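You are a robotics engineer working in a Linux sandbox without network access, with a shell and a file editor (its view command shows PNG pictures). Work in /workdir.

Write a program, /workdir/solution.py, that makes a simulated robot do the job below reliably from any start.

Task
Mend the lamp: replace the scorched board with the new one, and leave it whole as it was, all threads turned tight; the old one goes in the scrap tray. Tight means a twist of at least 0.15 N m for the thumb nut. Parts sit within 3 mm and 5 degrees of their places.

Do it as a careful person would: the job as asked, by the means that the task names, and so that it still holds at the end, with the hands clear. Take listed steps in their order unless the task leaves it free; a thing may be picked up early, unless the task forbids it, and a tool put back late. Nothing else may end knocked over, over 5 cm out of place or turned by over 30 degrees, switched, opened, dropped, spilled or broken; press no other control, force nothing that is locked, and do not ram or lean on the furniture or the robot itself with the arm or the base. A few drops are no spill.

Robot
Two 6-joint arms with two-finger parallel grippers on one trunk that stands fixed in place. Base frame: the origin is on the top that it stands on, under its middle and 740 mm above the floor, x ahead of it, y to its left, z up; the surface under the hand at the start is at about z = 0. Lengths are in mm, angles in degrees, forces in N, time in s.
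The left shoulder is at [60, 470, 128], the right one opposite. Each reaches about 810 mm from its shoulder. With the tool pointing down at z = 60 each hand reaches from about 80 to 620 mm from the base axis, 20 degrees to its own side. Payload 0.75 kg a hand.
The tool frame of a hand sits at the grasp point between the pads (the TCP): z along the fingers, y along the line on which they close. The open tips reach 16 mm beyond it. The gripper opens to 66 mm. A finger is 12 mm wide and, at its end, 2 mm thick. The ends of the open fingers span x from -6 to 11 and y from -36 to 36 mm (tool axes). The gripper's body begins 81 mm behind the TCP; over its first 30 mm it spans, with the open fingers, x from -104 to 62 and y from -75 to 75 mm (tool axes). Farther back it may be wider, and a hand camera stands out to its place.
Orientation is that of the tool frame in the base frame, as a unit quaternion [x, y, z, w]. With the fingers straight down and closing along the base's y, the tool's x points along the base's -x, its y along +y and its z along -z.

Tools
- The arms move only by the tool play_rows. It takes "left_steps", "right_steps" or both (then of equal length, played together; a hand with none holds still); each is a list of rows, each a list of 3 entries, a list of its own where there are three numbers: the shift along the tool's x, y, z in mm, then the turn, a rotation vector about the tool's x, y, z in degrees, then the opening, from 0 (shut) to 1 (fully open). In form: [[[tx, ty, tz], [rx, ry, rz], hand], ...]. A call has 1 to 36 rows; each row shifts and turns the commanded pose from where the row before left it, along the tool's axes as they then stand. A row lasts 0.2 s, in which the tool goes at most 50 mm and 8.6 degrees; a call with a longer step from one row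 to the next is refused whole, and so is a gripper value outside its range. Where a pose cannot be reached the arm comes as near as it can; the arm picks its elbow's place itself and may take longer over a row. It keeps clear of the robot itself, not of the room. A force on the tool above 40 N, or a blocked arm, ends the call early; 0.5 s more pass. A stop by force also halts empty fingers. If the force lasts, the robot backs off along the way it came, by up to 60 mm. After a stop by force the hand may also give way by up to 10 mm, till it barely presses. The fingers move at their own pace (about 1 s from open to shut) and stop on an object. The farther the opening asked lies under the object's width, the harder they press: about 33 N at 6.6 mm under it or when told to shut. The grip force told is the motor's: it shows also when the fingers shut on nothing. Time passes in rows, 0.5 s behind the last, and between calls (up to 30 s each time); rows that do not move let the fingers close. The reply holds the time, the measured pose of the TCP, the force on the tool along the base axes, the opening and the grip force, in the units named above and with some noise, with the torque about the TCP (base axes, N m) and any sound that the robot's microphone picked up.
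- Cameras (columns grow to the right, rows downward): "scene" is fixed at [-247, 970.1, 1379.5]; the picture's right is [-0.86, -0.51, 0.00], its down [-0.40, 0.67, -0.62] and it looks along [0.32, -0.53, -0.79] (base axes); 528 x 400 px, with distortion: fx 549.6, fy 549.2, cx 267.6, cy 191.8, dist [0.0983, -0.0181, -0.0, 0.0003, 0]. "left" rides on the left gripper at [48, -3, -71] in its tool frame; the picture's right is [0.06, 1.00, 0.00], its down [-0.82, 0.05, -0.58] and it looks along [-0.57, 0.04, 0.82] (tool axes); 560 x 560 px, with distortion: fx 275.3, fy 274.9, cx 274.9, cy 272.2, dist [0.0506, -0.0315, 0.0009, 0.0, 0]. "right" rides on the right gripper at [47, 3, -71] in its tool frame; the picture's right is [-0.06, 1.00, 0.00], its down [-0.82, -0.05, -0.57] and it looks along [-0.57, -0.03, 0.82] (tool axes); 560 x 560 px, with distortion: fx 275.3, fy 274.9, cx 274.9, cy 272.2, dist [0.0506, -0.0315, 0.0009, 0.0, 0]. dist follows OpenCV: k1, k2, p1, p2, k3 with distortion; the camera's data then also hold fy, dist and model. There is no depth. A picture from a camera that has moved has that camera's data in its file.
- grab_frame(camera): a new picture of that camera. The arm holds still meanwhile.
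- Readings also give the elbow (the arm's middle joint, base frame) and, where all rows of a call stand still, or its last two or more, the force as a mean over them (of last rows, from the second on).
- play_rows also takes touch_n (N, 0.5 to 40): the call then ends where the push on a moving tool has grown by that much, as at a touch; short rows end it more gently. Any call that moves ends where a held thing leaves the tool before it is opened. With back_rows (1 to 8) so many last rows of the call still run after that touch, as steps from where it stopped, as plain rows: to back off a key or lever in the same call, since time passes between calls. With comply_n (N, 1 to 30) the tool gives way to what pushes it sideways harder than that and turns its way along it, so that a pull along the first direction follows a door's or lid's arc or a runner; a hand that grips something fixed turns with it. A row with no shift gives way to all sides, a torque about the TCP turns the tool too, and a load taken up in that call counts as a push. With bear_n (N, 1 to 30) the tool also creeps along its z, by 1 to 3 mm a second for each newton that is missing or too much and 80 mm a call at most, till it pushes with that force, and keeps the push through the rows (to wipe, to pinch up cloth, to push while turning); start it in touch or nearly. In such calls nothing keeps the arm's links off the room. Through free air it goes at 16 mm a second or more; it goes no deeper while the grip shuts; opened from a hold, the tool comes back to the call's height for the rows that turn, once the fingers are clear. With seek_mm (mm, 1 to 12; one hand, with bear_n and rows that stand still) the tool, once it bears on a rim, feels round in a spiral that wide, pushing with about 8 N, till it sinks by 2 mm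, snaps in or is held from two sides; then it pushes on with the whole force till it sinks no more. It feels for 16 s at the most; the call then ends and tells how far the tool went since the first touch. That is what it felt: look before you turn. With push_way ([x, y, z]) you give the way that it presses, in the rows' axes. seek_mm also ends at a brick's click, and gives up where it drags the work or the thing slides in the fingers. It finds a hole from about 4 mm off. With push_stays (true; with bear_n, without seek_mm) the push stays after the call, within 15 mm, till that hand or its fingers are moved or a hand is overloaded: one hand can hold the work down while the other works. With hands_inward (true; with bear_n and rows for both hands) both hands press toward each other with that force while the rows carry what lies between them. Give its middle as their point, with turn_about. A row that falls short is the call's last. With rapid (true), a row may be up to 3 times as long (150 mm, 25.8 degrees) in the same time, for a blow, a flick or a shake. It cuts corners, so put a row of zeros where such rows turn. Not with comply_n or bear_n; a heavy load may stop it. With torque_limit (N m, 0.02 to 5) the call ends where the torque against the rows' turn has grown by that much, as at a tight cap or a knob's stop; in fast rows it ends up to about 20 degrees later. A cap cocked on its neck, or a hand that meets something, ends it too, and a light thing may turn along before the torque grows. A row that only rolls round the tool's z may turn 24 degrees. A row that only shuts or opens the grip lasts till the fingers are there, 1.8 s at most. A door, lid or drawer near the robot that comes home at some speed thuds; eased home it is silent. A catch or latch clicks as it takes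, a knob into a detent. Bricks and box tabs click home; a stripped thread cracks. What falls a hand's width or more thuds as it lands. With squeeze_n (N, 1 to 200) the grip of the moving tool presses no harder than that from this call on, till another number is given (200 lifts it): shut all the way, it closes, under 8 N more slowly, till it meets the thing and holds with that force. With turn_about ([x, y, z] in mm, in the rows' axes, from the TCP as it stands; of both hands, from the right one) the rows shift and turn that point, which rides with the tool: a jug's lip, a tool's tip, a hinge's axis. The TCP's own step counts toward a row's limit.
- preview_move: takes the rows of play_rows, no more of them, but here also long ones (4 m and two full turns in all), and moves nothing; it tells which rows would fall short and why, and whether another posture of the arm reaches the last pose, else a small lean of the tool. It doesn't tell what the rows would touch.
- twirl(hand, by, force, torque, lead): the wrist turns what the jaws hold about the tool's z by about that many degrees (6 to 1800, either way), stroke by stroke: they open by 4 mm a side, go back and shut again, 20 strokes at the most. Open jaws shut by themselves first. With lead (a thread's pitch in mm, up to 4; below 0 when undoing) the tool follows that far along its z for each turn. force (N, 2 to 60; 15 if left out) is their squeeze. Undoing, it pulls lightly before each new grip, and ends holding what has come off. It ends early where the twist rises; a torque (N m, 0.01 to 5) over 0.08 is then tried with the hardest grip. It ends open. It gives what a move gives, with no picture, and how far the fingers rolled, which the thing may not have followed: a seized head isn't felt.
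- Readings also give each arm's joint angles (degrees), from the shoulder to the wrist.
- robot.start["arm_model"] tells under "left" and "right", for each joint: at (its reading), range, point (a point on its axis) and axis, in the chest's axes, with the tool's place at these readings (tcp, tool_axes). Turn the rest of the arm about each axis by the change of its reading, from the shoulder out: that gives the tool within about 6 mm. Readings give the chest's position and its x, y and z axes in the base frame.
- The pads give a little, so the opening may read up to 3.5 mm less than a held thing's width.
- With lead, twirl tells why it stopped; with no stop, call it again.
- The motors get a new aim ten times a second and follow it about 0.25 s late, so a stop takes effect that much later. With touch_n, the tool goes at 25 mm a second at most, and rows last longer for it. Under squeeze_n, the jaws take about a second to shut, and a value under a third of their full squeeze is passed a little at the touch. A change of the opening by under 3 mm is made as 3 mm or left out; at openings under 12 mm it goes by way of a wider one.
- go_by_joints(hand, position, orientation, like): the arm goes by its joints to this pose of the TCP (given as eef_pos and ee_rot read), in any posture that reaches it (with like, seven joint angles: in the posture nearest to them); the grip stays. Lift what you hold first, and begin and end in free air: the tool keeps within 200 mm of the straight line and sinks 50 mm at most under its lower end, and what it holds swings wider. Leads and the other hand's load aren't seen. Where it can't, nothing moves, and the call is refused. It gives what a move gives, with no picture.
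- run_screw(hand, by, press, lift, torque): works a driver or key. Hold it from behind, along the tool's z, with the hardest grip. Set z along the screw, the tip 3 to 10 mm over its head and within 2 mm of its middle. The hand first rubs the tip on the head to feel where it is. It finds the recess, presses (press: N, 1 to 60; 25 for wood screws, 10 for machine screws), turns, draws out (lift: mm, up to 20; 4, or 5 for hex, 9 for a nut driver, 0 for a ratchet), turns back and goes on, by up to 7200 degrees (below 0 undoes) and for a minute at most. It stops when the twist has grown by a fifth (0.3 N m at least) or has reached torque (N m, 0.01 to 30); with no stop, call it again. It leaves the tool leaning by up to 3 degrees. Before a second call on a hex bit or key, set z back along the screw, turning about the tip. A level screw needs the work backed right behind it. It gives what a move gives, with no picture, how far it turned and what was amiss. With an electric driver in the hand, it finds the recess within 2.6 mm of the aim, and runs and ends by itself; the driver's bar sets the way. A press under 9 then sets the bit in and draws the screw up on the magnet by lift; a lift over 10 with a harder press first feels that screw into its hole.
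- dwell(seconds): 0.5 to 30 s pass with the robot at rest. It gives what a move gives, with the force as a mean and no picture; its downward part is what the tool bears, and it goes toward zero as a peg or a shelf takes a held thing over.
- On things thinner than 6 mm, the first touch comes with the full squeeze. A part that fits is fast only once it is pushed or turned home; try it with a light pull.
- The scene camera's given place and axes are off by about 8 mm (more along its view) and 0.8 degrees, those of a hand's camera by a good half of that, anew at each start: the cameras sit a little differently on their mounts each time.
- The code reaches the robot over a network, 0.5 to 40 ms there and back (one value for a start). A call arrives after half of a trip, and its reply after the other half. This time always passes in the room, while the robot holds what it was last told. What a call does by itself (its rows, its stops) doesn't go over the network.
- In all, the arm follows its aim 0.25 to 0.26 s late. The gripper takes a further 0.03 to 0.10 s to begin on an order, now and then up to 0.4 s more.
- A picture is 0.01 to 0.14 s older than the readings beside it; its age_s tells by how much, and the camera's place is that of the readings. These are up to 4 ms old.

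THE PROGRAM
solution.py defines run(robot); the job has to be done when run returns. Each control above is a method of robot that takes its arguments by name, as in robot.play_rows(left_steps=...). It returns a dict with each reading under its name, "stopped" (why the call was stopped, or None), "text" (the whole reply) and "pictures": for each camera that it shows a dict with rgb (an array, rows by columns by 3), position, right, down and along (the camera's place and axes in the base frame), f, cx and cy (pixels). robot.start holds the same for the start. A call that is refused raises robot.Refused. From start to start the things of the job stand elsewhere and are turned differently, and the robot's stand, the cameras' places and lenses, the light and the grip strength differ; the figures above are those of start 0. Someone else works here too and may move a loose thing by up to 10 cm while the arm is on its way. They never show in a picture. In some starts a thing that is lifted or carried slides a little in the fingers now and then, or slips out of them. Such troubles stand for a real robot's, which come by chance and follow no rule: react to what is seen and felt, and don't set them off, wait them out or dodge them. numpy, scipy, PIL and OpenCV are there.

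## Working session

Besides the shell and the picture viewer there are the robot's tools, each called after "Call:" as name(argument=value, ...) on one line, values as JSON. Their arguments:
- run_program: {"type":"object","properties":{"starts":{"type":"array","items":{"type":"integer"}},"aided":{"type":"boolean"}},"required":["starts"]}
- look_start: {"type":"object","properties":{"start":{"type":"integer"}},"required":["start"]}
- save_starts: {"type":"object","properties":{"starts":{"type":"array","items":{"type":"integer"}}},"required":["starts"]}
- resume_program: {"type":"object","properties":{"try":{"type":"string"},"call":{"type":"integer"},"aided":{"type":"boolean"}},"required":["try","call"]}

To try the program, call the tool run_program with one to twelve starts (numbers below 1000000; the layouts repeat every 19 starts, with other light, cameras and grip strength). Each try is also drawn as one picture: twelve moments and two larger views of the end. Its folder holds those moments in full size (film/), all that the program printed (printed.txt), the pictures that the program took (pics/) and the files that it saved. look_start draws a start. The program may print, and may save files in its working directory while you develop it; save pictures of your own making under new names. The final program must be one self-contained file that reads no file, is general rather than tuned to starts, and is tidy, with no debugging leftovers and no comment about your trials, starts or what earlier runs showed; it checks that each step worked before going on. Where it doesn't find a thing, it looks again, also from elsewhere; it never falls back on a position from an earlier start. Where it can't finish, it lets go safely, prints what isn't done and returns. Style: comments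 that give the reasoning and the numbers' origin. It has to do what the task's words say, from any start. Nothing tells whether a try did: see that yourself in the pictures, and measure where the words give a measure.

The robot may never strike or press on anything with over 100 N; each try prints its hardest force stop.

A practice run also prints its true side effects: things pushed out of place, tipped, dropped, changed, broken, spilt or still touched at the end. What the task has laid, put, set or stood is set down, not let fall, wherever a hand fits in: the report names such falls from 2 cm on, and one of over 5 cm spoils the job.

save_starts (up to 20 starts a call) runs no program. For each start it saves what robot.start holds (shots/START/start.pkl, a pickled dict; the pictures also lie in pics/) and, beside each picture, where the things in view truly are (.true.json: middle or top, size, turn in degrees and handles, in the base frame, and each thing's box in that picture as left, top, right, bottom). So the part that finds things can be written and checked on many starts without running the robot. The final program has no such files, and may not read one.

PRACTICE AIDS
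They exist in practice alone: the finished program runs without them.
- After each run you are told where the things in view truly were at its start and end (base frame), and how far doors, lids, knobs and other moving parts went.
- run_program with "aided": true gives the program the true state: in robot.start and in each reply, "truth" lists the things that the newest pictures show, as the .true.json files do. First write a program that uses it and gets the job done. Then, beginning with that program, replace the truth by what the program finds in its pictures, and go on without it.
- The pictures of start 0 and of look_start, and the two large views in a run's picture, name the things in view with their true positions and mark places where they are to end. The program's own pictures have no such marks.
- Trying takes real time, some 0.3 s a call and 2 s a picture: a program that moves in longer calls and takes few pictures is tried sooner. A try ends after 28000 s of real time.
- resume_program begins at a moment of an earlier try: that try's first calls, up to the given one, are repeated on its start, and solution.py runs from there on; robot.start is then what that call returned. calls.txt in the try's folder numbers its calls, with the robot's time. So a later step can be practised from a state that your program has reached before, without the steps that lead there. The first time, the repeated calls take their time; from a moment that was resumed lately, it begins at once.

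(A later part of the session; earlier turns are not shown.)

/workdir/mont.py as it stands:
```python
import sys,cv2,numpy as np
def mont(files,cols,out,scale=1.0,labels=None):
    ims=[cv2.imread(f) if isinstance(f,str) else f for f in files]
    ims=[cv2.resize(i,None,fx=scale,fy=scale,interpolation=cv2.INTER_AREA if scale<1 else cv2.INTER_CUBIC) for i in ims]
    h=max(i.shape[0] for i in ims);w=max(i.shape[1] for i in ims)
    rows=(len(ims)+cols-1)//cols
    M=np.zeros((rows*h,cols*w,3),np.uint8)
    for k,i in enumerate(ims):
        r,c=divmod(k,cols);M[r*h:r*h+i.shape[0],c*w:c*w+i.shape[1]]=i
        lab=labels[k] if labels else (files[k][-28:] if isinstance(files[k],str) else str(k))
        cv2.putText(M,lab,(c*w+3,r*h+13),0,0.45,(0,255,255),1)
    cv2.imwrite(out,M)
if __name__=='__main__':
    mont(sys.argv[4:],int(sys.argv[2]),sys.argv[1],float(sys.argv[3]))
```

View /workdir/v/a.png

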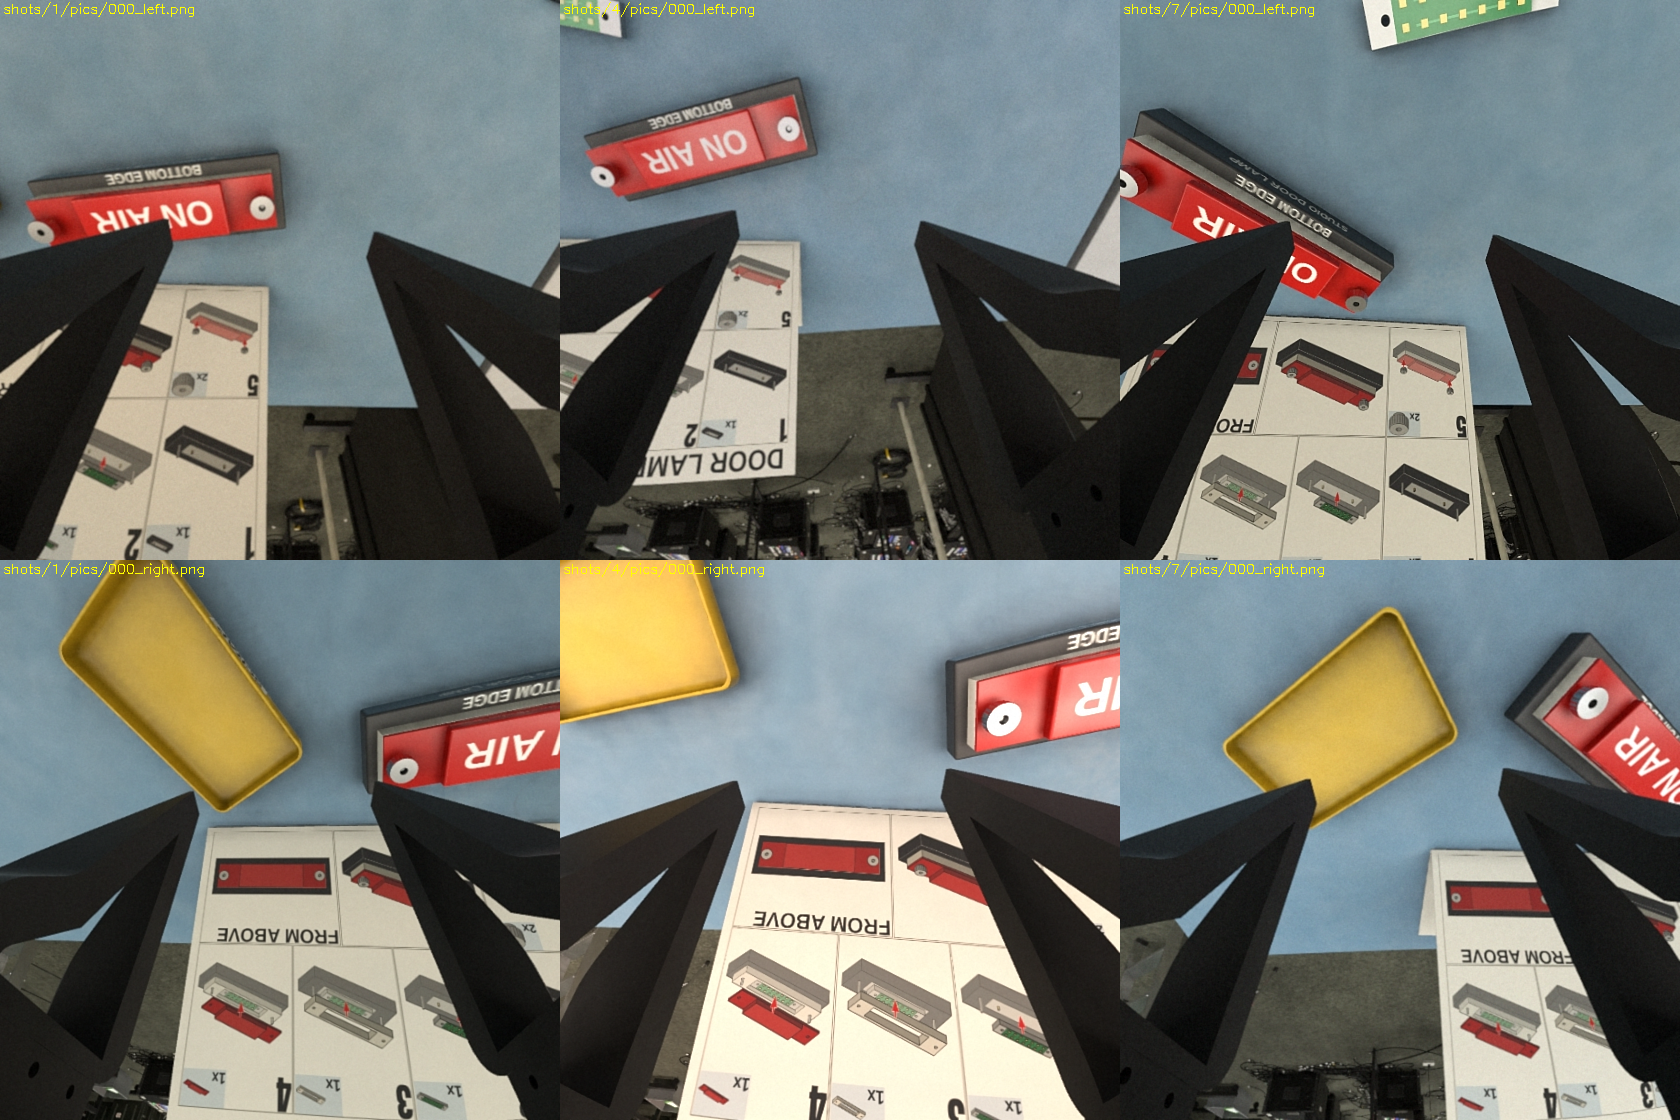

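```bash
cd /workdir; cat > solution.py <<'E'
import numpy as np, pickle
from scipy.spatial.transform import Rotation as Rot

def pose(r,h):
    return np.array(r[h+'_eef_pos']), Rot.from_quat(r[h+'_ee_rot']).as_matrix()
def down(yaw=0,pitch=0):
    return Rot.from_euler('z',yaw,degrees=True).as_matrix()@np.diag([-1.,1,-1])@Rot.from_euler('y',pitch,degrees=True).as_matrix()
class Arm:
    def __init__(s,robot,h):
        s.robot=robot;s.h=h;s.p,s.R=pose(robot.start,h);s.g=1.0
    def go(s,p,R,step=30,**kw):
        p=np.array(p,float)
        rv=Rot.from_matrix(s.R.T@R).as_rotvec()
        n=int(max(1,np.ceil(np.linalg.norm(p-s.p)/step),np.ceil(np.degrees(np.linalg.norm(rv))/7)))
        rows=[];Rc=s.R
        for i in range(n):
            rows.append([list(Rc.T@(p-s.p)/n),list(np.degrees(rv)/n),s.g]);Rc=Rc@Rot.from_rotvec(rv/n).as_matrix()
        r=s.robot.play_rows(**{s.h+'_steps':rows},**kw)
        s.p,s.R=p,R
        pm,Rm=pose(r,s.h)
        print('go',p,'err',(pm-p).round(1),np.degrees(Rot.from_matrix(Rm@R.T).as_rotvec()).round(2),r['stopped'],r[s.h+'_ft_force'],r[s.h+'_joint angles'],r['time'])
        return r
def run(robot):
    print(robot.start.get('truth'))
    L=Arm(robot,'left')
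    r=L.go([380,240,220],down(0,0));print(r['text']);print(r.keys(),r['pictures'].keys())
    r=L.go([440,240,220],down(0,-20)); r=robot.grab_frame(camera='left');print(r['text']);print(r.keys())
    r=L.go([440,140,220],down(0,-20)); robot.grab_frame(camera='left')
    r=L.go([500,230,230],down(0,0)); robot.grab_frame(camera='left')
    r=L.go([400,150,200],down(0,0)); robot.grab_frame(camera='left')
    r=L.go([359,108,160],down(-30,0)); robot.grab_frame(camera='left')
    r=L.go([411,197,130],down(-30,0)); robot.grab_frame(camera='left')
    r=L.go([411,197,100],down(-30,0)); robot.grab_frame(camera='left')
    for i in range(3):
        r=robot.dwell(seconds=1);print(r['left_eef_pos'],r['left_ft_force'])
    r=L.go([411,197,150],down(-30,0));
    r=L.go([230,326,100],down(23,0)); robot.grab_frame(camera='left')
    L.g=0
    r=L.go([230,326,100],down(23,0)); robot.dwell(seconds=1); r=robot.grab_frame(camera='left');print(r['text'])
    print(r.get('truth'))
    robot.grab_frame(camera='scene')
E
```

```text
(no output)
```

Call:
run_program(starts=[0], aided=true)

```text
start 0: the program ran to its end; ended at 20 s after 25 calls; force stops 0; side effects: none; picture: runs/002_start0/film.png
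truly, at the start (base frame, mm): lamp case middle [359.0, 108.0, 33.0], turned -120.0 degrees; new board middle [205.0, 326.0, 6.0], turned 113.0 degrees; lamp reflector middle [359.0, 108.0, 41.0], turned -120.0 degrees; lamp lens middle [359.0, 108.0, 57.0], turned -120.0 degrees; thumb nut middle [411.0, 197.0, 63.0], turned -120.0 degrees; thumb nut middle [306.0, 19.0, 63.0], turned -120.0 degrees; scrap tray top [315.0, -210.0, 4.0], turned -109.0 degrees; scrap tray middle [315.0, -210.0, 14.0], turned -109.0 degrees; leaflet middle [613.0, 164.0, 133.0], turned -91.0 degrees
truly, at the end (base frame, mm): lamp case middle [359.0, 108.0, 33.0], turned -120.0 degrees; new board middle [205.0, 326.0, 6.0], turned 113.0 degrees; lamp reflector middle [359.0, 108.0, 41.0], turned -120.0 degrees; lamp lens middle [359.0, 108.0, 57.0], turned -120.0 degrees; thumb nut middle [411.0, 197.0, 63.0], turned -120.0 degrees; thumb nut middle [306.0, 19.0, 63.0], turned -120.0 degrees; scrap tray top [315.0, -210.0, 4.0], turned -109.0 degrees; scrap tray middle [315.0, -210.0, 14.0], turned -109.0 degrees; leaflet middle [613.0, 164.0, 133.0], turned -91.0 degrees
pictures'])
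go [440. 140. 220.] err [-2.3  2.  -0.9] [ 0.15  0.19 -0.21] None [-7.5, 8.9, -5.1] [46.6, 18.6, 0.0, 68.9, -14.5, 79.1, 47.5] 3.4
go [500. 230. 230.] err [-1.4  1.2  0. ] [ 0.11 -0.34  0.57] None [-13.3, 7.9, -7.3] [28.7, 32.0, 0.0, 42.7, -0.2, 105.1, 29.1] 4.7
go [400. 150. 200.] err [ 1.1 -0.6 -7.6] [ 0.69  0.69 -0.11] None [11.6, -10.3, 4.4] [43.3, 23.0, 0.0, 64.9, 0.0, 93.2, 43.1] 6.2
go [359. 108. 160.] err [ 1.3 -0.9  2.5] [ 0.08 -0.14  0.2 ] None [3.2, -3.7, 3.1] [50.5, 22.9, 0.0, 70.7, -0.2, 86.4, 20.6] 7.8
go [411. 197. 130.] err [ 2.5  0.7 -6.7] [0.98 0.57 0.34] None [10.9, -9.4, 0.4] [37.8, 19.9, 0.0, 83.1, -0.3, 78.2, 8.0] 9.1
go [411. 197. 100.] err [1.6 0.9 4.3] [ 0.13 -0.39  0.2 ] None [2.9, -2.3, 3.5] [37.8, 19.8, 0.0, 87.0, -0.3, 73.1, 8.0] 9.8
[412.4, 198.4, 103.3] [-0.1, -0.3, 2.6]
[412.3, 198.4, 103.0] [0.8, 0.2, 1.6]
[412.2, 198.4, 102.8] [-0.5, -0.1, 2.2]
go [411. 197. 150.] err [  0.4   1.9 -11.1] [1.1  1.01 0.2 ] None [0.4, -0.3, -5.1] [37.8, 18.9, 0.0, 81.4, -0.3, 81.1, 8.0] 15.3
go [230. 326. 100.] err [ 1.1 -1.6  0.8] [ 0.25 -0.07 -0.04] None [5.7, -3.6, 1.9] [40.6, -19.8, 0.0, 135.5, -0.2, 64.4, 63.6] 17.4
go [230. 326. 100.] err [ 0.  -0.5  0.8] [ 0.18 -0.31 -0.04] None [5.2, -5.0, 1.4] [40.6, -20.2, 0.0, 135.9, -0.3, 64.2, 63.6] 18.9
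taken
[{'name': 'lamp case', 'centre': [359.0, 108.0, 33.0], 'size': [250.0, 80.0, 65.0], 'yaw': -120.0, 'tilt': 0, 'foot_top_z': [0.0, 65.0]}, {'name': 'new board', 'centre': [205.0, 326.0, 6.0], 'size': [140.0, 30.0, 12.0], 'yaw': 113.0, 'tilt': 0, 'foot_top_z': [0.0, 12.0]}, {'name': 'lamp reflector', 'centre': [359.0, 108.0, 41.0], 'size': [230.0, 52.0, 18.0], 'yaw': -120.0, 'tilt': 0, 'foot_top_z': [32.0, 50.0]}, {'name': 'lamp lens', 'centre': [359.0, 108.0, 57.0], 'size': [230.0, 52.0, 15.0], 'yaw': -120.0, 'tilt': 0, 'foot_top_z': [50.0, 65.0]}, {'name': 'thumb nut', 'centre': [411.0, 197.0, 63.0], 'size': [22.0, 22.0, 16.0], 'yaw': -120.0, 'tilt': 0, 'foot_top_z': [55.0, 71.0]}, {'name': 'thumb nut', 'centre': [306.0, 19.0, 63.0], 'size': [22.0, 22.0, 16.0], 'yaw': -120.0, 'tilt': 0, 'foot_top_z': [55.0, 71.0]}, {'name': 'scrap tray', 'top': [315.0, -210.0, 4.0], 'size': [190.0, 110.0], 'yaw': -109.0}, {'name': 'scrap tray', 'centre': [315.0, -210.0, 14.0], 'size': [200.0, 120.0, 28.0], 'yaw': -109.0, 'tilt': 0, 'foot_top_z': [0.0, 28.0]}, {'name': 'leaflet', 'centre': [613.0, 164.0, 133.0], 'size': [420.0, 193.0, 265.0], 'yaw': -91.0, 'tilt': 0, 'foot_top_z': [0.0, 265.0]}]
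```

```bash
cd /workdir; ls -R runs | head -70; cut -c1-400 runs/002_start0/printed.txt | head -50; cat runs/002_start0/calls.txt | cut -c1-200|head -30
```

```text
runs:
002_start0

runs/002_start0:
calls.txt
film
film.png
pics
printed.txt
solution.py

runs/002_start0/film:
00_0s.png
01_0s.png
02_6s.png
03_6s.png
04_11s.png
05_11s.png
06_17s.png
07_17s.png
08_20s.png
09_20s.png
10_20s.png
11_20s.png

runs/002_start0/pics:
000_left.json
000_left.png
000_right.json
000_right.png
000_scene.json
000_scene.png
003_left.json
003_left.png
005_left.json
005_left.png
007_left.json
007_left.png
010_left.json
010_left.png
012_left.json
012_left.png
014_left.json
014_left.png
016_left.json
016_left.png
024_left.json
024_left.png
027_left.json
027_left.png
028_scene.json
028_scene.png
[{'name': 'lamp case', 'centre': [359.0, 108.0, 33.0], 'size': [250.0, 80.0, 65.0], 'yaw': -120.0, 'tilt': 0, 'foot_top_z': [0.0, 65.0]}, {'name': 'new board', 'centre': [205.0, 326.0, 6.0], 'size': [140.0, 30.0, 12.0], 'yaw': 113.0, 'tilt': 0, 'foot_top_z': [0.0, 12.0]}, {'name': 'lamp reflector', 'centre': [359.0, 108.0, 41.0], 'size': [230.0, 52.0, 18.0], 'yaw': -120.0, 'tilt': 0, 'foot_top_z':
go [380. 240. 220.] err [-2.3  1.9  1.1] [ 0.    0.   -0.11] None [-7.7, 5.3, -5.3] [35.7, 6.1, 0.0, 83.8, 0.0, 90.1, 35.5] 1.0
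time: 1.0
left_eef_pos: [377.7, 241.9, 221.1]
left_ee_rot: [0.001, 1.0, 0.0, 0.0]
left_ft_force: [-7.7, 5.3, -5.3]
left_wrist_torque: [-0.22, -0.14, -0.03]
left_grip_width: 66.0
left_grasp_force: 0.1
left_joint angles: [35.7, 6.1, 0.0, 83.8, 0.0, 90.1, 35.5]
left_elbow: [133.8, 417.1, 420.0]
right_eef_pos: [348.1, -53.1, 220.6]
right_ee_rot: [-0.002, 1.0, -0.007, -0.007]
right_ft_force: [-7.7, -12.1, -6.5]
right_wrist_torque: [0.16, -0.17, -0.03]
right_grip_width: 66.0
right_grasp_force: 0.1
right_joint angles: [55.3, 35.4, 0.0, 38.7, 0.2, 107.0, 55.0]
right_elbow: [187.1, -286.9, 337.9]
left joints allow a turn about the tool's z of: [210.0, -140.0]
chest position: [-0.0, 0.0, 128.1]
chest axes: [[1.0, 0.0, 0.0], [0.0, 1.0, 0.0], [0.0, 0.0, 1.0]]
dict_keys(['stopped', 'text', 'time', 'left_eef_pos', 'left_ee_rot', 'left_ft_force', 'left_wrist_torque', 'left_grip_width', 'left_grasp_force', 'left_joint angles', 'left_elbow', 'right_eef_pos', 'right_ee_rot', 'right_ft_force', 'right_wrist_torque', 'right_grip_width', 'right_grasp_force', 'right_joint angles', 'right_elbow', "left joints allow a turn about the tool's z of", 'chest position', 
go [440. 240. 220.] err [ 0.6 -0.2 -2.4] [0.3  0.77 0.29] None [8.3, -6.0, 4.4] [36.3, 6.1, 0.0, 86.5, -12.0, 72.3, 38.6] 2.1
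taken
dict_keys(['stopped', 'text', 'taken', 'truth', 'pictures'])
go [440. 140. 220.] err [-2.3  2.  -0.9] [ 0.15  0.19 -0.21] None [-7.5, 8.9, -5.1] [46.6, 18.6, 0.0, 68.9, -14.5, 79.1, 47.5] 3.4
go [500. 230. 230.] err [-1.4  1.2  0. ] [ 0.11 -0.34  0.57] None [-13.3, 7.9, -7.3] [28.7, 32.0, 0.0, 42.7, -0.2, 105.1, 29.1] 4.7
go [400. 150. 200.] err [ 1.1 -0.6 -7.6] [ 0.69  0.69 -0.11] None [11.6, -10.3, 4.4] [43.3, 23.0, 0.0, 64.9, 0.0, 93.2, 43.1] 6.2
go [359. 108. 160.] err [ 1.3 -0.9  2.5] [ 0.08 -0.14  0.2 ] None [3.2, -3.7, 3.1] [50.5, 22.9, 0.0, 70.7, -0.2, 86.4, 20.6] 7.8
go [411. 197. 130.] err [ 2.5  0.7 -6.7] [0.98 0.57 0.34] None [10.9, -9.4, 0.4] [37.8, 19.9, 0.0, 83.1, -0.3, 78.2, 8.0] 9.1
go [411. 197. 100.] err [1.6 0.9 4.3] [ 0.13 -0.39  0.2 ] None [2.9, -2.3, 3.5] [37.8, 19.8, 0.0, 87.0, -0.3, 73.1, 8.0] 9.8
[412.4, 198.4, 103.3] [-0.1, -0.3, 2.6]
[412.3, 198.4, 103.0] [0.8, 0.2, 1.6]
[412.2, 198.4, 102.8] [-0.5, -0.1, 2.2]
go [411. 197. 150.] err [  0.4   1.9 -11.1] [1.1  1.01 0.2 ] None [0.4, -0.3, -5.1] [37.8, 18.9, 0.0, 81.4, -0.3, 81.1, 8.0] 15.3
go [230. 326. 100.] err [ 1.1 -1.6  0.8] [ 0.25 -0.07 -0.04] None [5.7, -3.6, 1.9] [40.6, -19.8, 0.0, 135.5, -0.2, 64.4, 63.6] 17.4
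go [230. 326. 100.] err [ 0.  -0.5  0.8] [ 0.18 -0.31 -0.04] None [5.2, -5.0, 1.4] [40.6, -20.2, 0.0, 135.9, -0.3, 64.2, 63.6] 18.9
taken
[{'name': 'lamp case', 'centre': [359.0, 108.0, 33.0], 'size': [250.0, 80.0, 65.0], 'yaw': -120.0, 'tilt': 0, 'foot_top_z': [0.0, 65.0]}, {'name': 'new board', 'centre': [205.0, 326.0, 6.0], 'size': [140.0, 30.0, 12.0], 'yaw': 113.0, 'tilt': 0, 'foot_top_z': [0.0, 12.0]}, {'name': 'lamp reflector', 'centre': [359.0, 108.0, 41.0], 'size': [230.0, 52.0, 18.0], 'yaw': -120.0, 'tilt': 0, 'foot_top_z':
1 1.0 s play_rows
2 2.1 s play_rows
3 2.1 s grab_frame
4 3.4 s play_rows
5 3.4 s grab_frame
6 4.7 s play_rows
7 4.7 s grab_frame
8 6.2 s play_rows
9 6.2 s grab_frame
10 7.8 s play_rows
11 7.8 s grab_frame
12 9.1 s play_rows
13 9.1 s grab_frame
14 9.8 s play_rows
15 9.8 s grab_frame
16 11.3 s dwell
17 12.8 s dwell
18 14.3 s dwell
19 15.3 s play_rows
20 17.4 s play_rows
21 17.4 s grab_frame
22 18.9 s play_rows
23 20.4 s dwell
24 20.4 s grab_frame
25 20.4 s grab_frame
```

```bash
cd /workdir; cat > t2.py <<'E'
import cv2
from mont import mont
d='runs/002_start0/pics/'
mont([cv2.rotate(cv2.imread(d+f'{i:03d}_left.png'),cv2.ROTATE_180) for i in (3,5,7,10)],2,'v/a.png',1.5)
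mont([d+f'{i:03d}_left.png' for i in (12,14,16,24,27)],3,'v/b.png',1)
E
python3 t2.py
```

```text
(no output)
```

View /workdir/v/a.png

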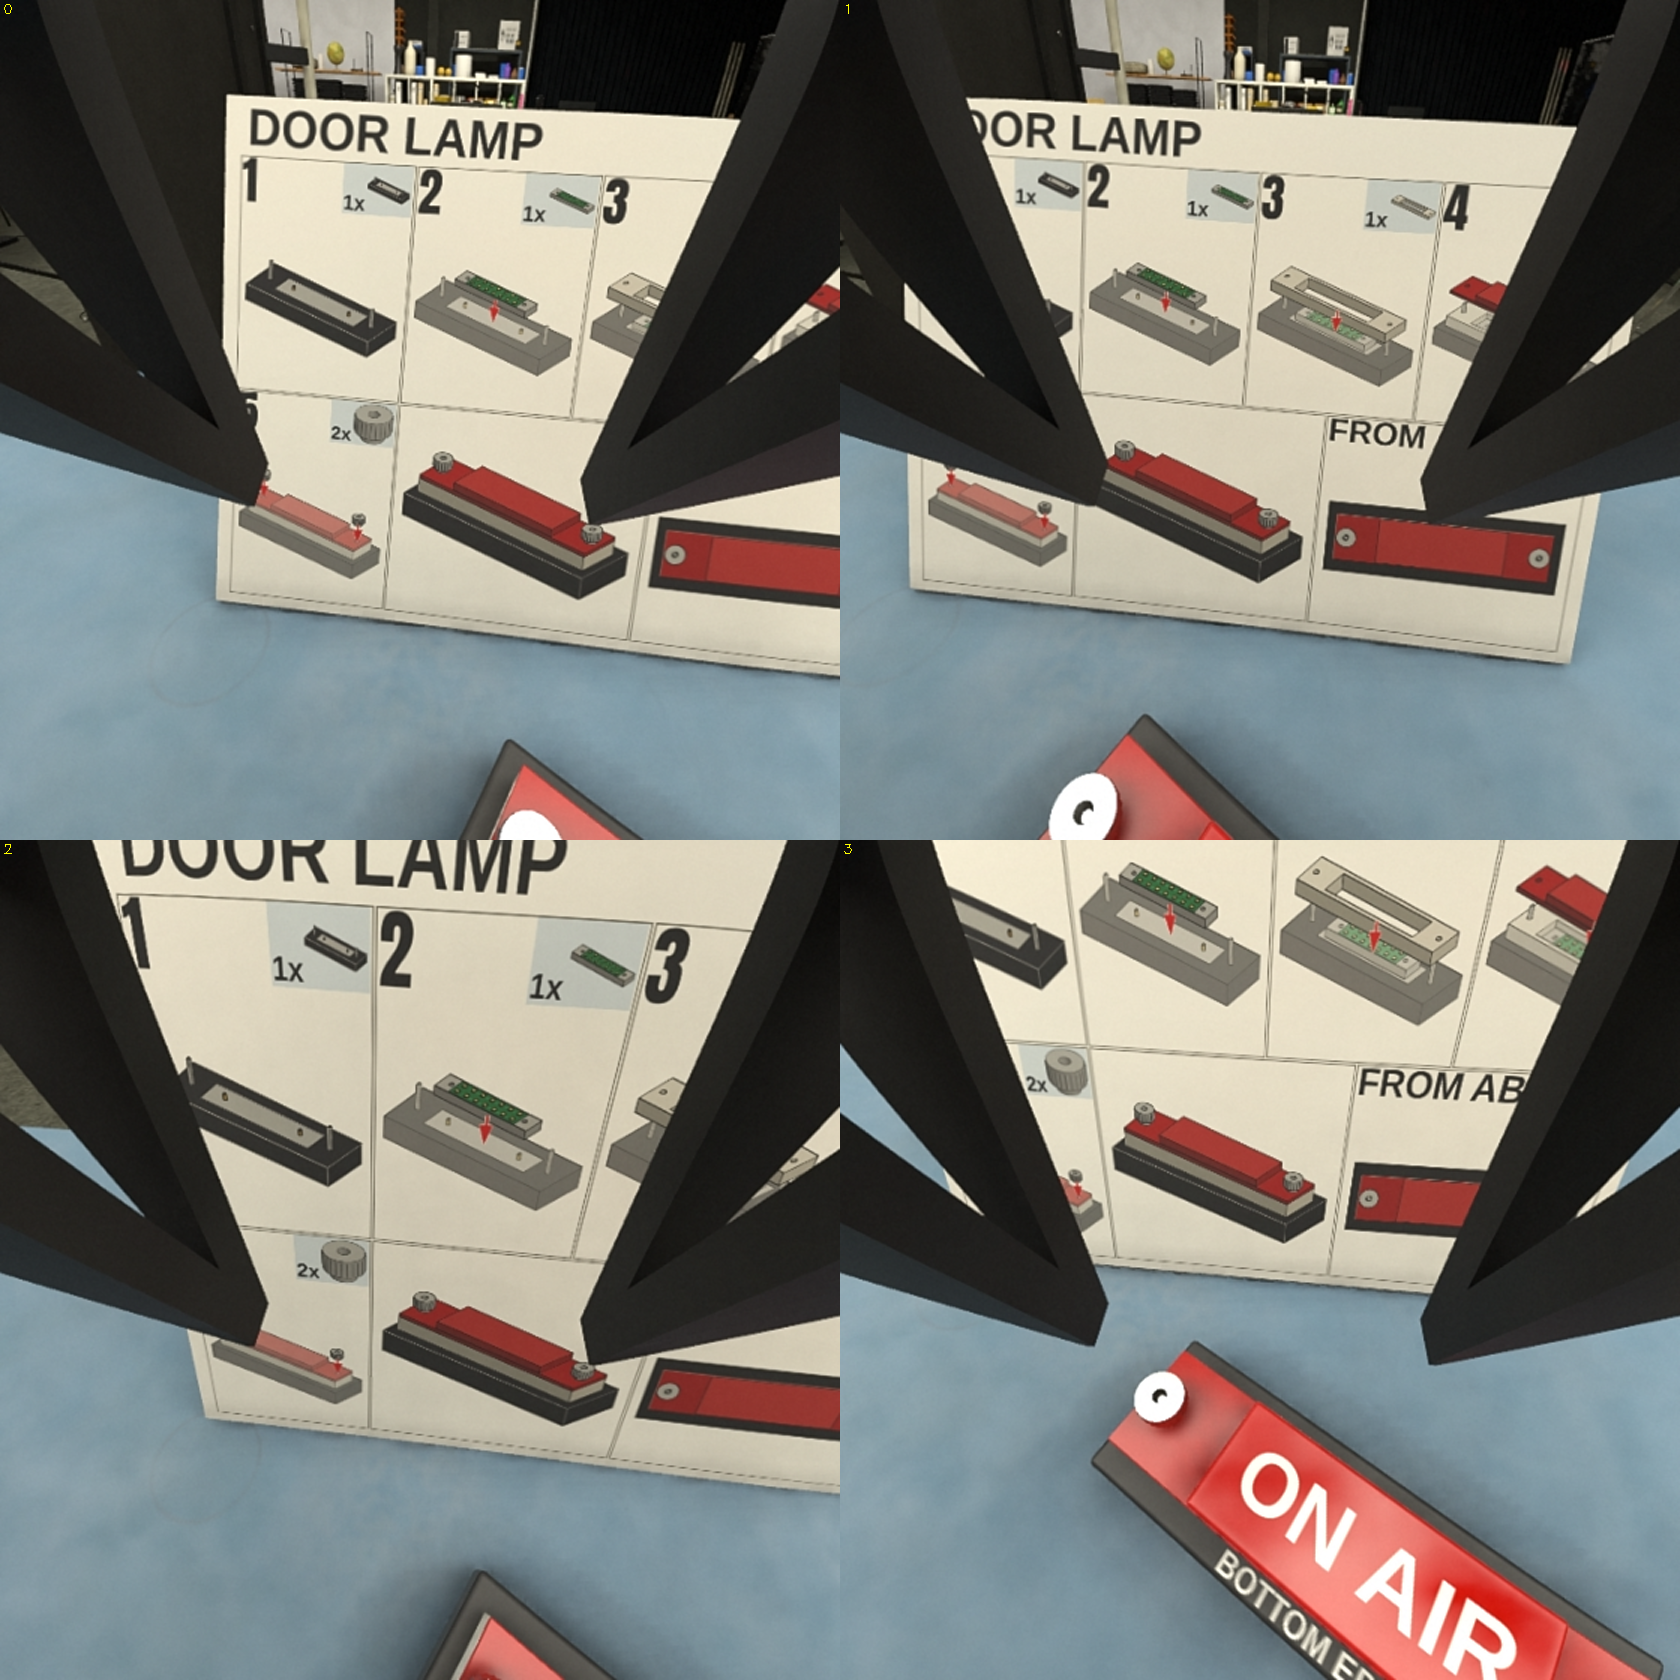

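View /workdir/v/b.png

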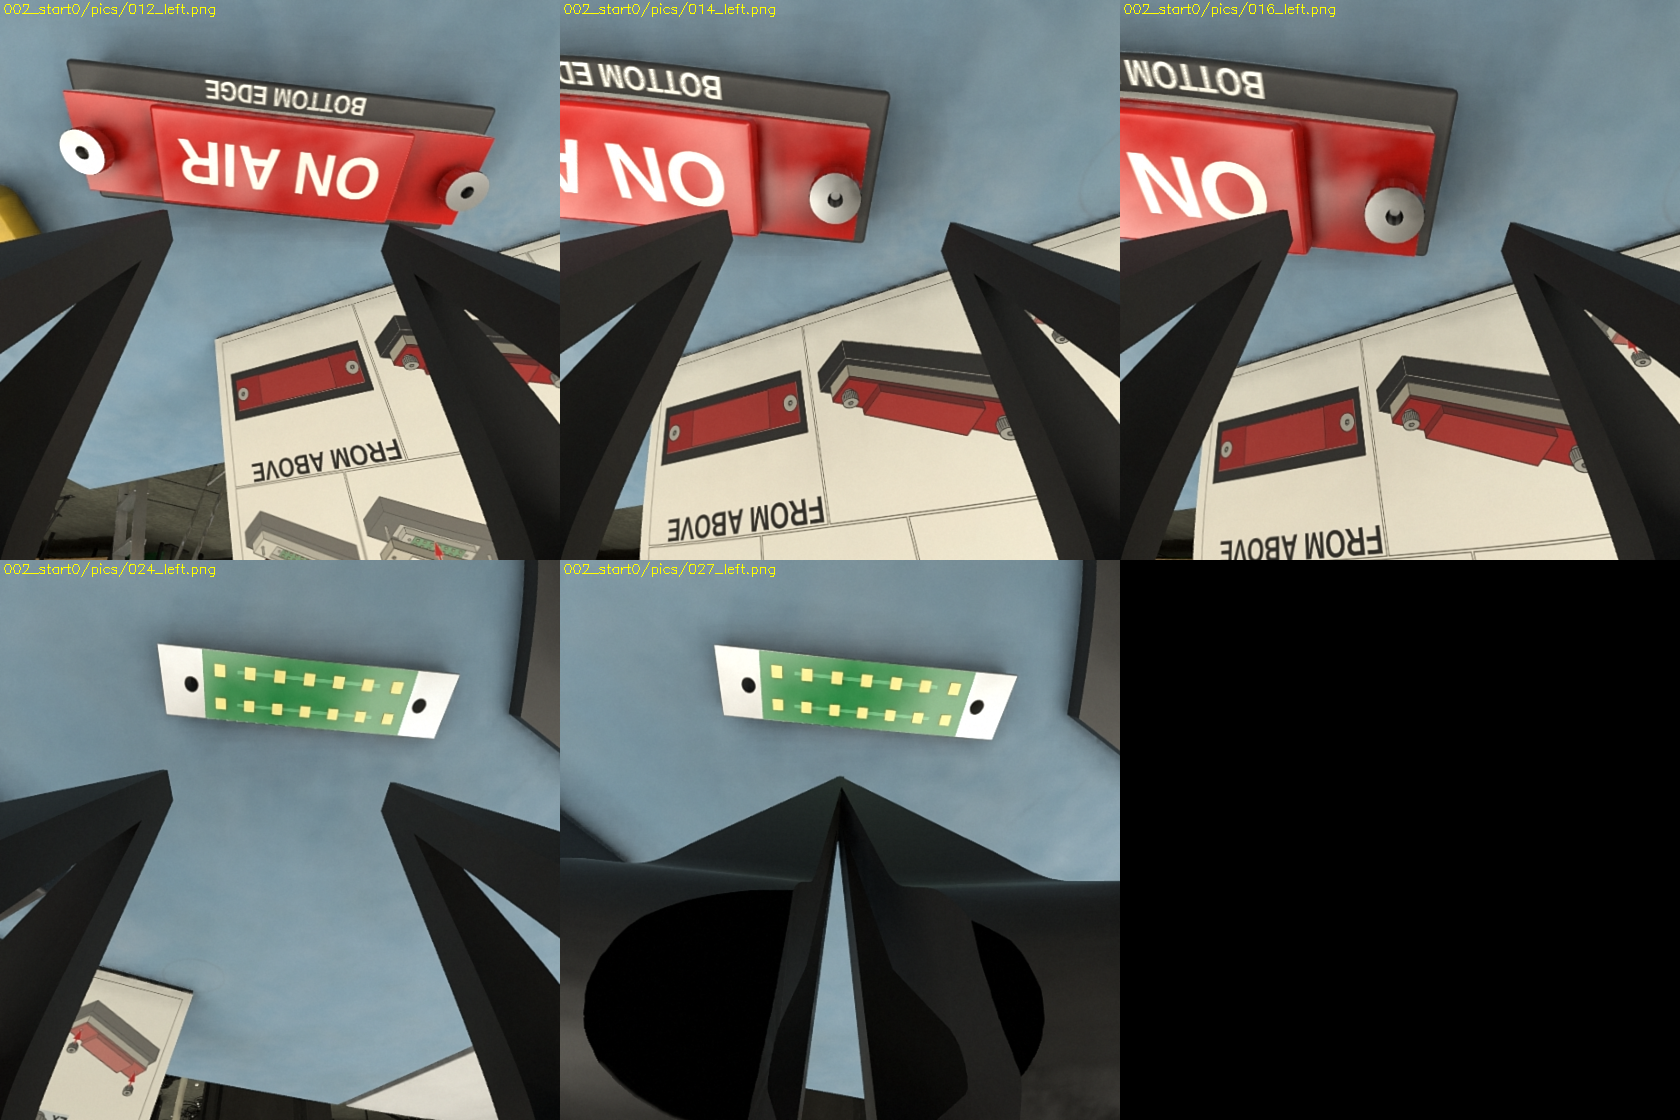

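```bash
cd /workdir; cat > kin.py <<'E'
import numpy as np
from scipy.spatial.transform import Rotation as Rot
def rotv(v): return Rot.from_rotvec(v).as_matrix()
def logv(R): return Rot.from_matrix(R).as_rotvec()
def frame(R=np.eye(3),p=(0,0,0)):
    T=np.eye(4);T[:3,:3]=R;T[:3,3]=p;return T
def inv(T): return frame(T[:3,:3].T,-T[:3,:3].T@T[:3,3])
J6=[0,1,3,4,5,6]
class Kin:
    def __init__(s,start,h):
        m=start['arm_model'][h]
        c=np.array([0,0,128.0])
        s.at=np.array(m['at'])[J6];s.pt=np.array(m['point'])[J6]+c
        s.ax=np.array(m['axis'])[J6];s.ax/=np.linalg.norm(s.ax,axis=1)[:,None]
        s.rng=np.array(m['range'])[J6]
        s.T0=frame(Rot.from_matrix(np.array(m['tool_axes']).T).as_matrix(),np.array(m['tcp'])+c)
    def fk(s,q,jac=False):
        T=np.eye(4);P=[];A=[]
        for i in range(6):
            P.append(T[:3,:3]@s.pt[i]+T[:3,3]);A.append(T[:3,:3]@s.ax[i])
            R=rotv(s.ax[i]*np.radians(q[i]-s.at[i]));T=T@frame(R,s.pt[i]-R@s.pt[i])
        T=T@s.T0
        if not jac: return T
        A=np.array(A);P=np.array(P)
        return T,np.vstack([np.cross(A,T[:3,3]-P).T,A.T]),P,A
    def ik(s,T,q):
        q=np.array(q,float)
        for i in range(40):
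            Tc,J,_,_=s.fk(q,True)
            e=np.r_[T[:3,3]-Tc[:3,3],logv(T[:3,:3]@Tc[:3,:3].T)*200]
            J=J*np.r_[1,1,1,200,200,200][:,None]
            d=np.degrees(np.linalg.solve(J.T@J+4*np.eye(6),J.T@e))
            q+=d*min(1,15/max(1e-9,abs(d).max()))
            if abs(d).max()<1e-4:break
        return q
def pose(r,h): return frame(Rot.from_quat(r[h+'_ee_rot']).as_matrix(),r[h+'_eef_pos'])
def down(yaw=0,pitch=0):
    return Rot.from_euler('z',yaw,degrees=True).as_matrix()@np.diag([-1.,1,-1])@Rot.from_euler('y',pitch,degrees=True).as_matrix()
E
cat > body.py <<'E'
import pickle
class Arm:
    def __init__(s,robot,h):
        s.robot=robot;s.h=h;s.T=pose(robot.start,h);s.g=1.0;s.k=Kin(robot.start,h);s.log=[]
        s.q=np.array(robot.start[h+'_joint angles'])[J6]
    def go(s,T,step=30,tag='',still=0,**kw):
        rv=logv(s.T[:3,:3].T@T[:3,:3]);d=T[:3,3]-s.T[:3,3]
        n=int(max(1,np.ceil(np.linalg.norm(d)/step),np.ceil(np.degrees(np.linalg.norm(rv))/7)))
        rows=[];Rc=s.T[:3,:3]
        for i in range(n):
            rows.append([list(Rc.T@d/n),list(np.degrees(rv)/n),s.g]);Rc=Rc@rotv(rv/n)
        rows+=[[[0,0,0],[0,0,0],s.g]]*still
        r=s.robot.play_rows(**{s.h+'_steps':rows},**kw)
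        s.T=T
        s.rec(r,tag)
        return r
    def rec(s,r,tag):
        s.q=np.array(r[s.h+'_joint angles'])[J6]
        s.log.append((tag,s.T.copy(),{k:v for k,v in r.items() if k not in('pictures','truth')}))
    def dwell(s,t,tag='dwell'):
        s.rec(s.robot.dwell(seconds=t),tag)
def run(robot):
    rng=np.random.default_rng(0)
    out={'start':{k:v for k,v in robot.start.items() if k!='pictures'}}
    for h,sg in(('left',1),('right',-1)):
        L=Arm(robot,h)
        L.go(frame(down(0),[300,sg*200,180]),tag='big');L.dwell(2)
        q0=L.k.ik(L.T,L.q)
        if h=='left':
          for j in range(6):
            for d in list(np.arange(0.25,2.1,.25))+list(np.arange(1.75,-2.1,-.25))+list(np.arange(-1.75,0.1,.25)):
                q=q0.copy();q[j]+=d*(1 if j<3 else 1.5)
                L.go(L.k.fk(q),tag=f'j{j}')
        for i in range(25):
            while True:
                p=np.array([rng.uniform(150,420),sg*rng.uniform(20,400),rng.uniform(110,220)])
                if 230<np.hypot(p[0]-60,p[1]-sg*470)<540:break
            L.go(frame(down(rng.uniform(-60,60)),p),tag='big')
            if i%5==0:
                for t in(.5,1,2,4,8,16):L.dwell(t)
        L.go(frame(down(0),[300,sg*350,200]),tag='big')
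        out[h]=L.log
    pickle.dump(out,open('sysid.pkl','wb'))
E
cat kin.py body.py > solution.py
```

```text
(no output)
```

Call:
run_program(starts=[2], aided=true)

```text
start 2: the program ran to its end; ended at 611 s after 308 calls; force stops 0; side effects: none; picture: runs/003_start2/film.png
truly, at the start (base frame, mm): lamp case middle [428.0, 71.0, 33.0], turned -92.0 degrees; new board middle [265.0, 222.0, 6.0], turned -128.0 degrees; lamp reflector middle [428.0, 71.0, 41.0], turned -92.0 degrees; lamp lens middle [428.0, 71.0, 57.0], turned -92.0 degrees; thumb nut middle [432.0, 174.0, 63.0], turned -92.0 degrees; thumb nut middle [424.0, -32.0, 63.0], turned -92.0 degrees; scrap tray top [213.0, -181.0, 4.0], turned 77.0 degrees; scrap tray middle [213.0, -181.0, 14.0], turned 77.0 degrees; leaflet middle [651.0, -200.0, 133.0], turned -88.0 degrees
truly, at the end (base frame, mm): lamp case middle [428.0, 71.0, 33.0], turned -92.0 degrees; new board middle [265.0, 222.0, 6.0], turned -128.0 degrees; lamp reflector middle [428.0, 71.0, 41.0], turned -92.0 degrees; lamp lens middle [428.0, 71.0, 57.0], turned -92.0 degrees; thumb nut middle [432.0, 174.0, 63.0], turned -92.0 degrees; thumb nut middle [424.0, -32.0, 63.0], turned -92.0 degrees; scrap tray top [213.0, -181.0, 4.0], turned 77.0 degrees; scrap tray middle [213.0, -181.0, 14.0], turned 77.0 degrees; leaflet middle [651.0, -200.0, 133.0], turned -88.0 degrees
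```

```bash
cd /workdir; ls runs/*; python3 -c "import matplotlib; print(matplotlib.__version__)"; pip list 2>/dev/null | head -40
```

```text
runs/002_start0:
calls.txt
film
film.png
pics
printed.txt
solution.py

runs/003_start2:
calls.txt
film
film.png
pics
printed.txt
solution.py
sysid.pklTraceback (most recent call last):
  File "<string>", line 1, in <module>
    import matplotlib; print(matplotlib.__version__)
    ^^^^^^^^^^^^^^^^^
ModuleNotFoundError: No module named 'matplotlib'
```

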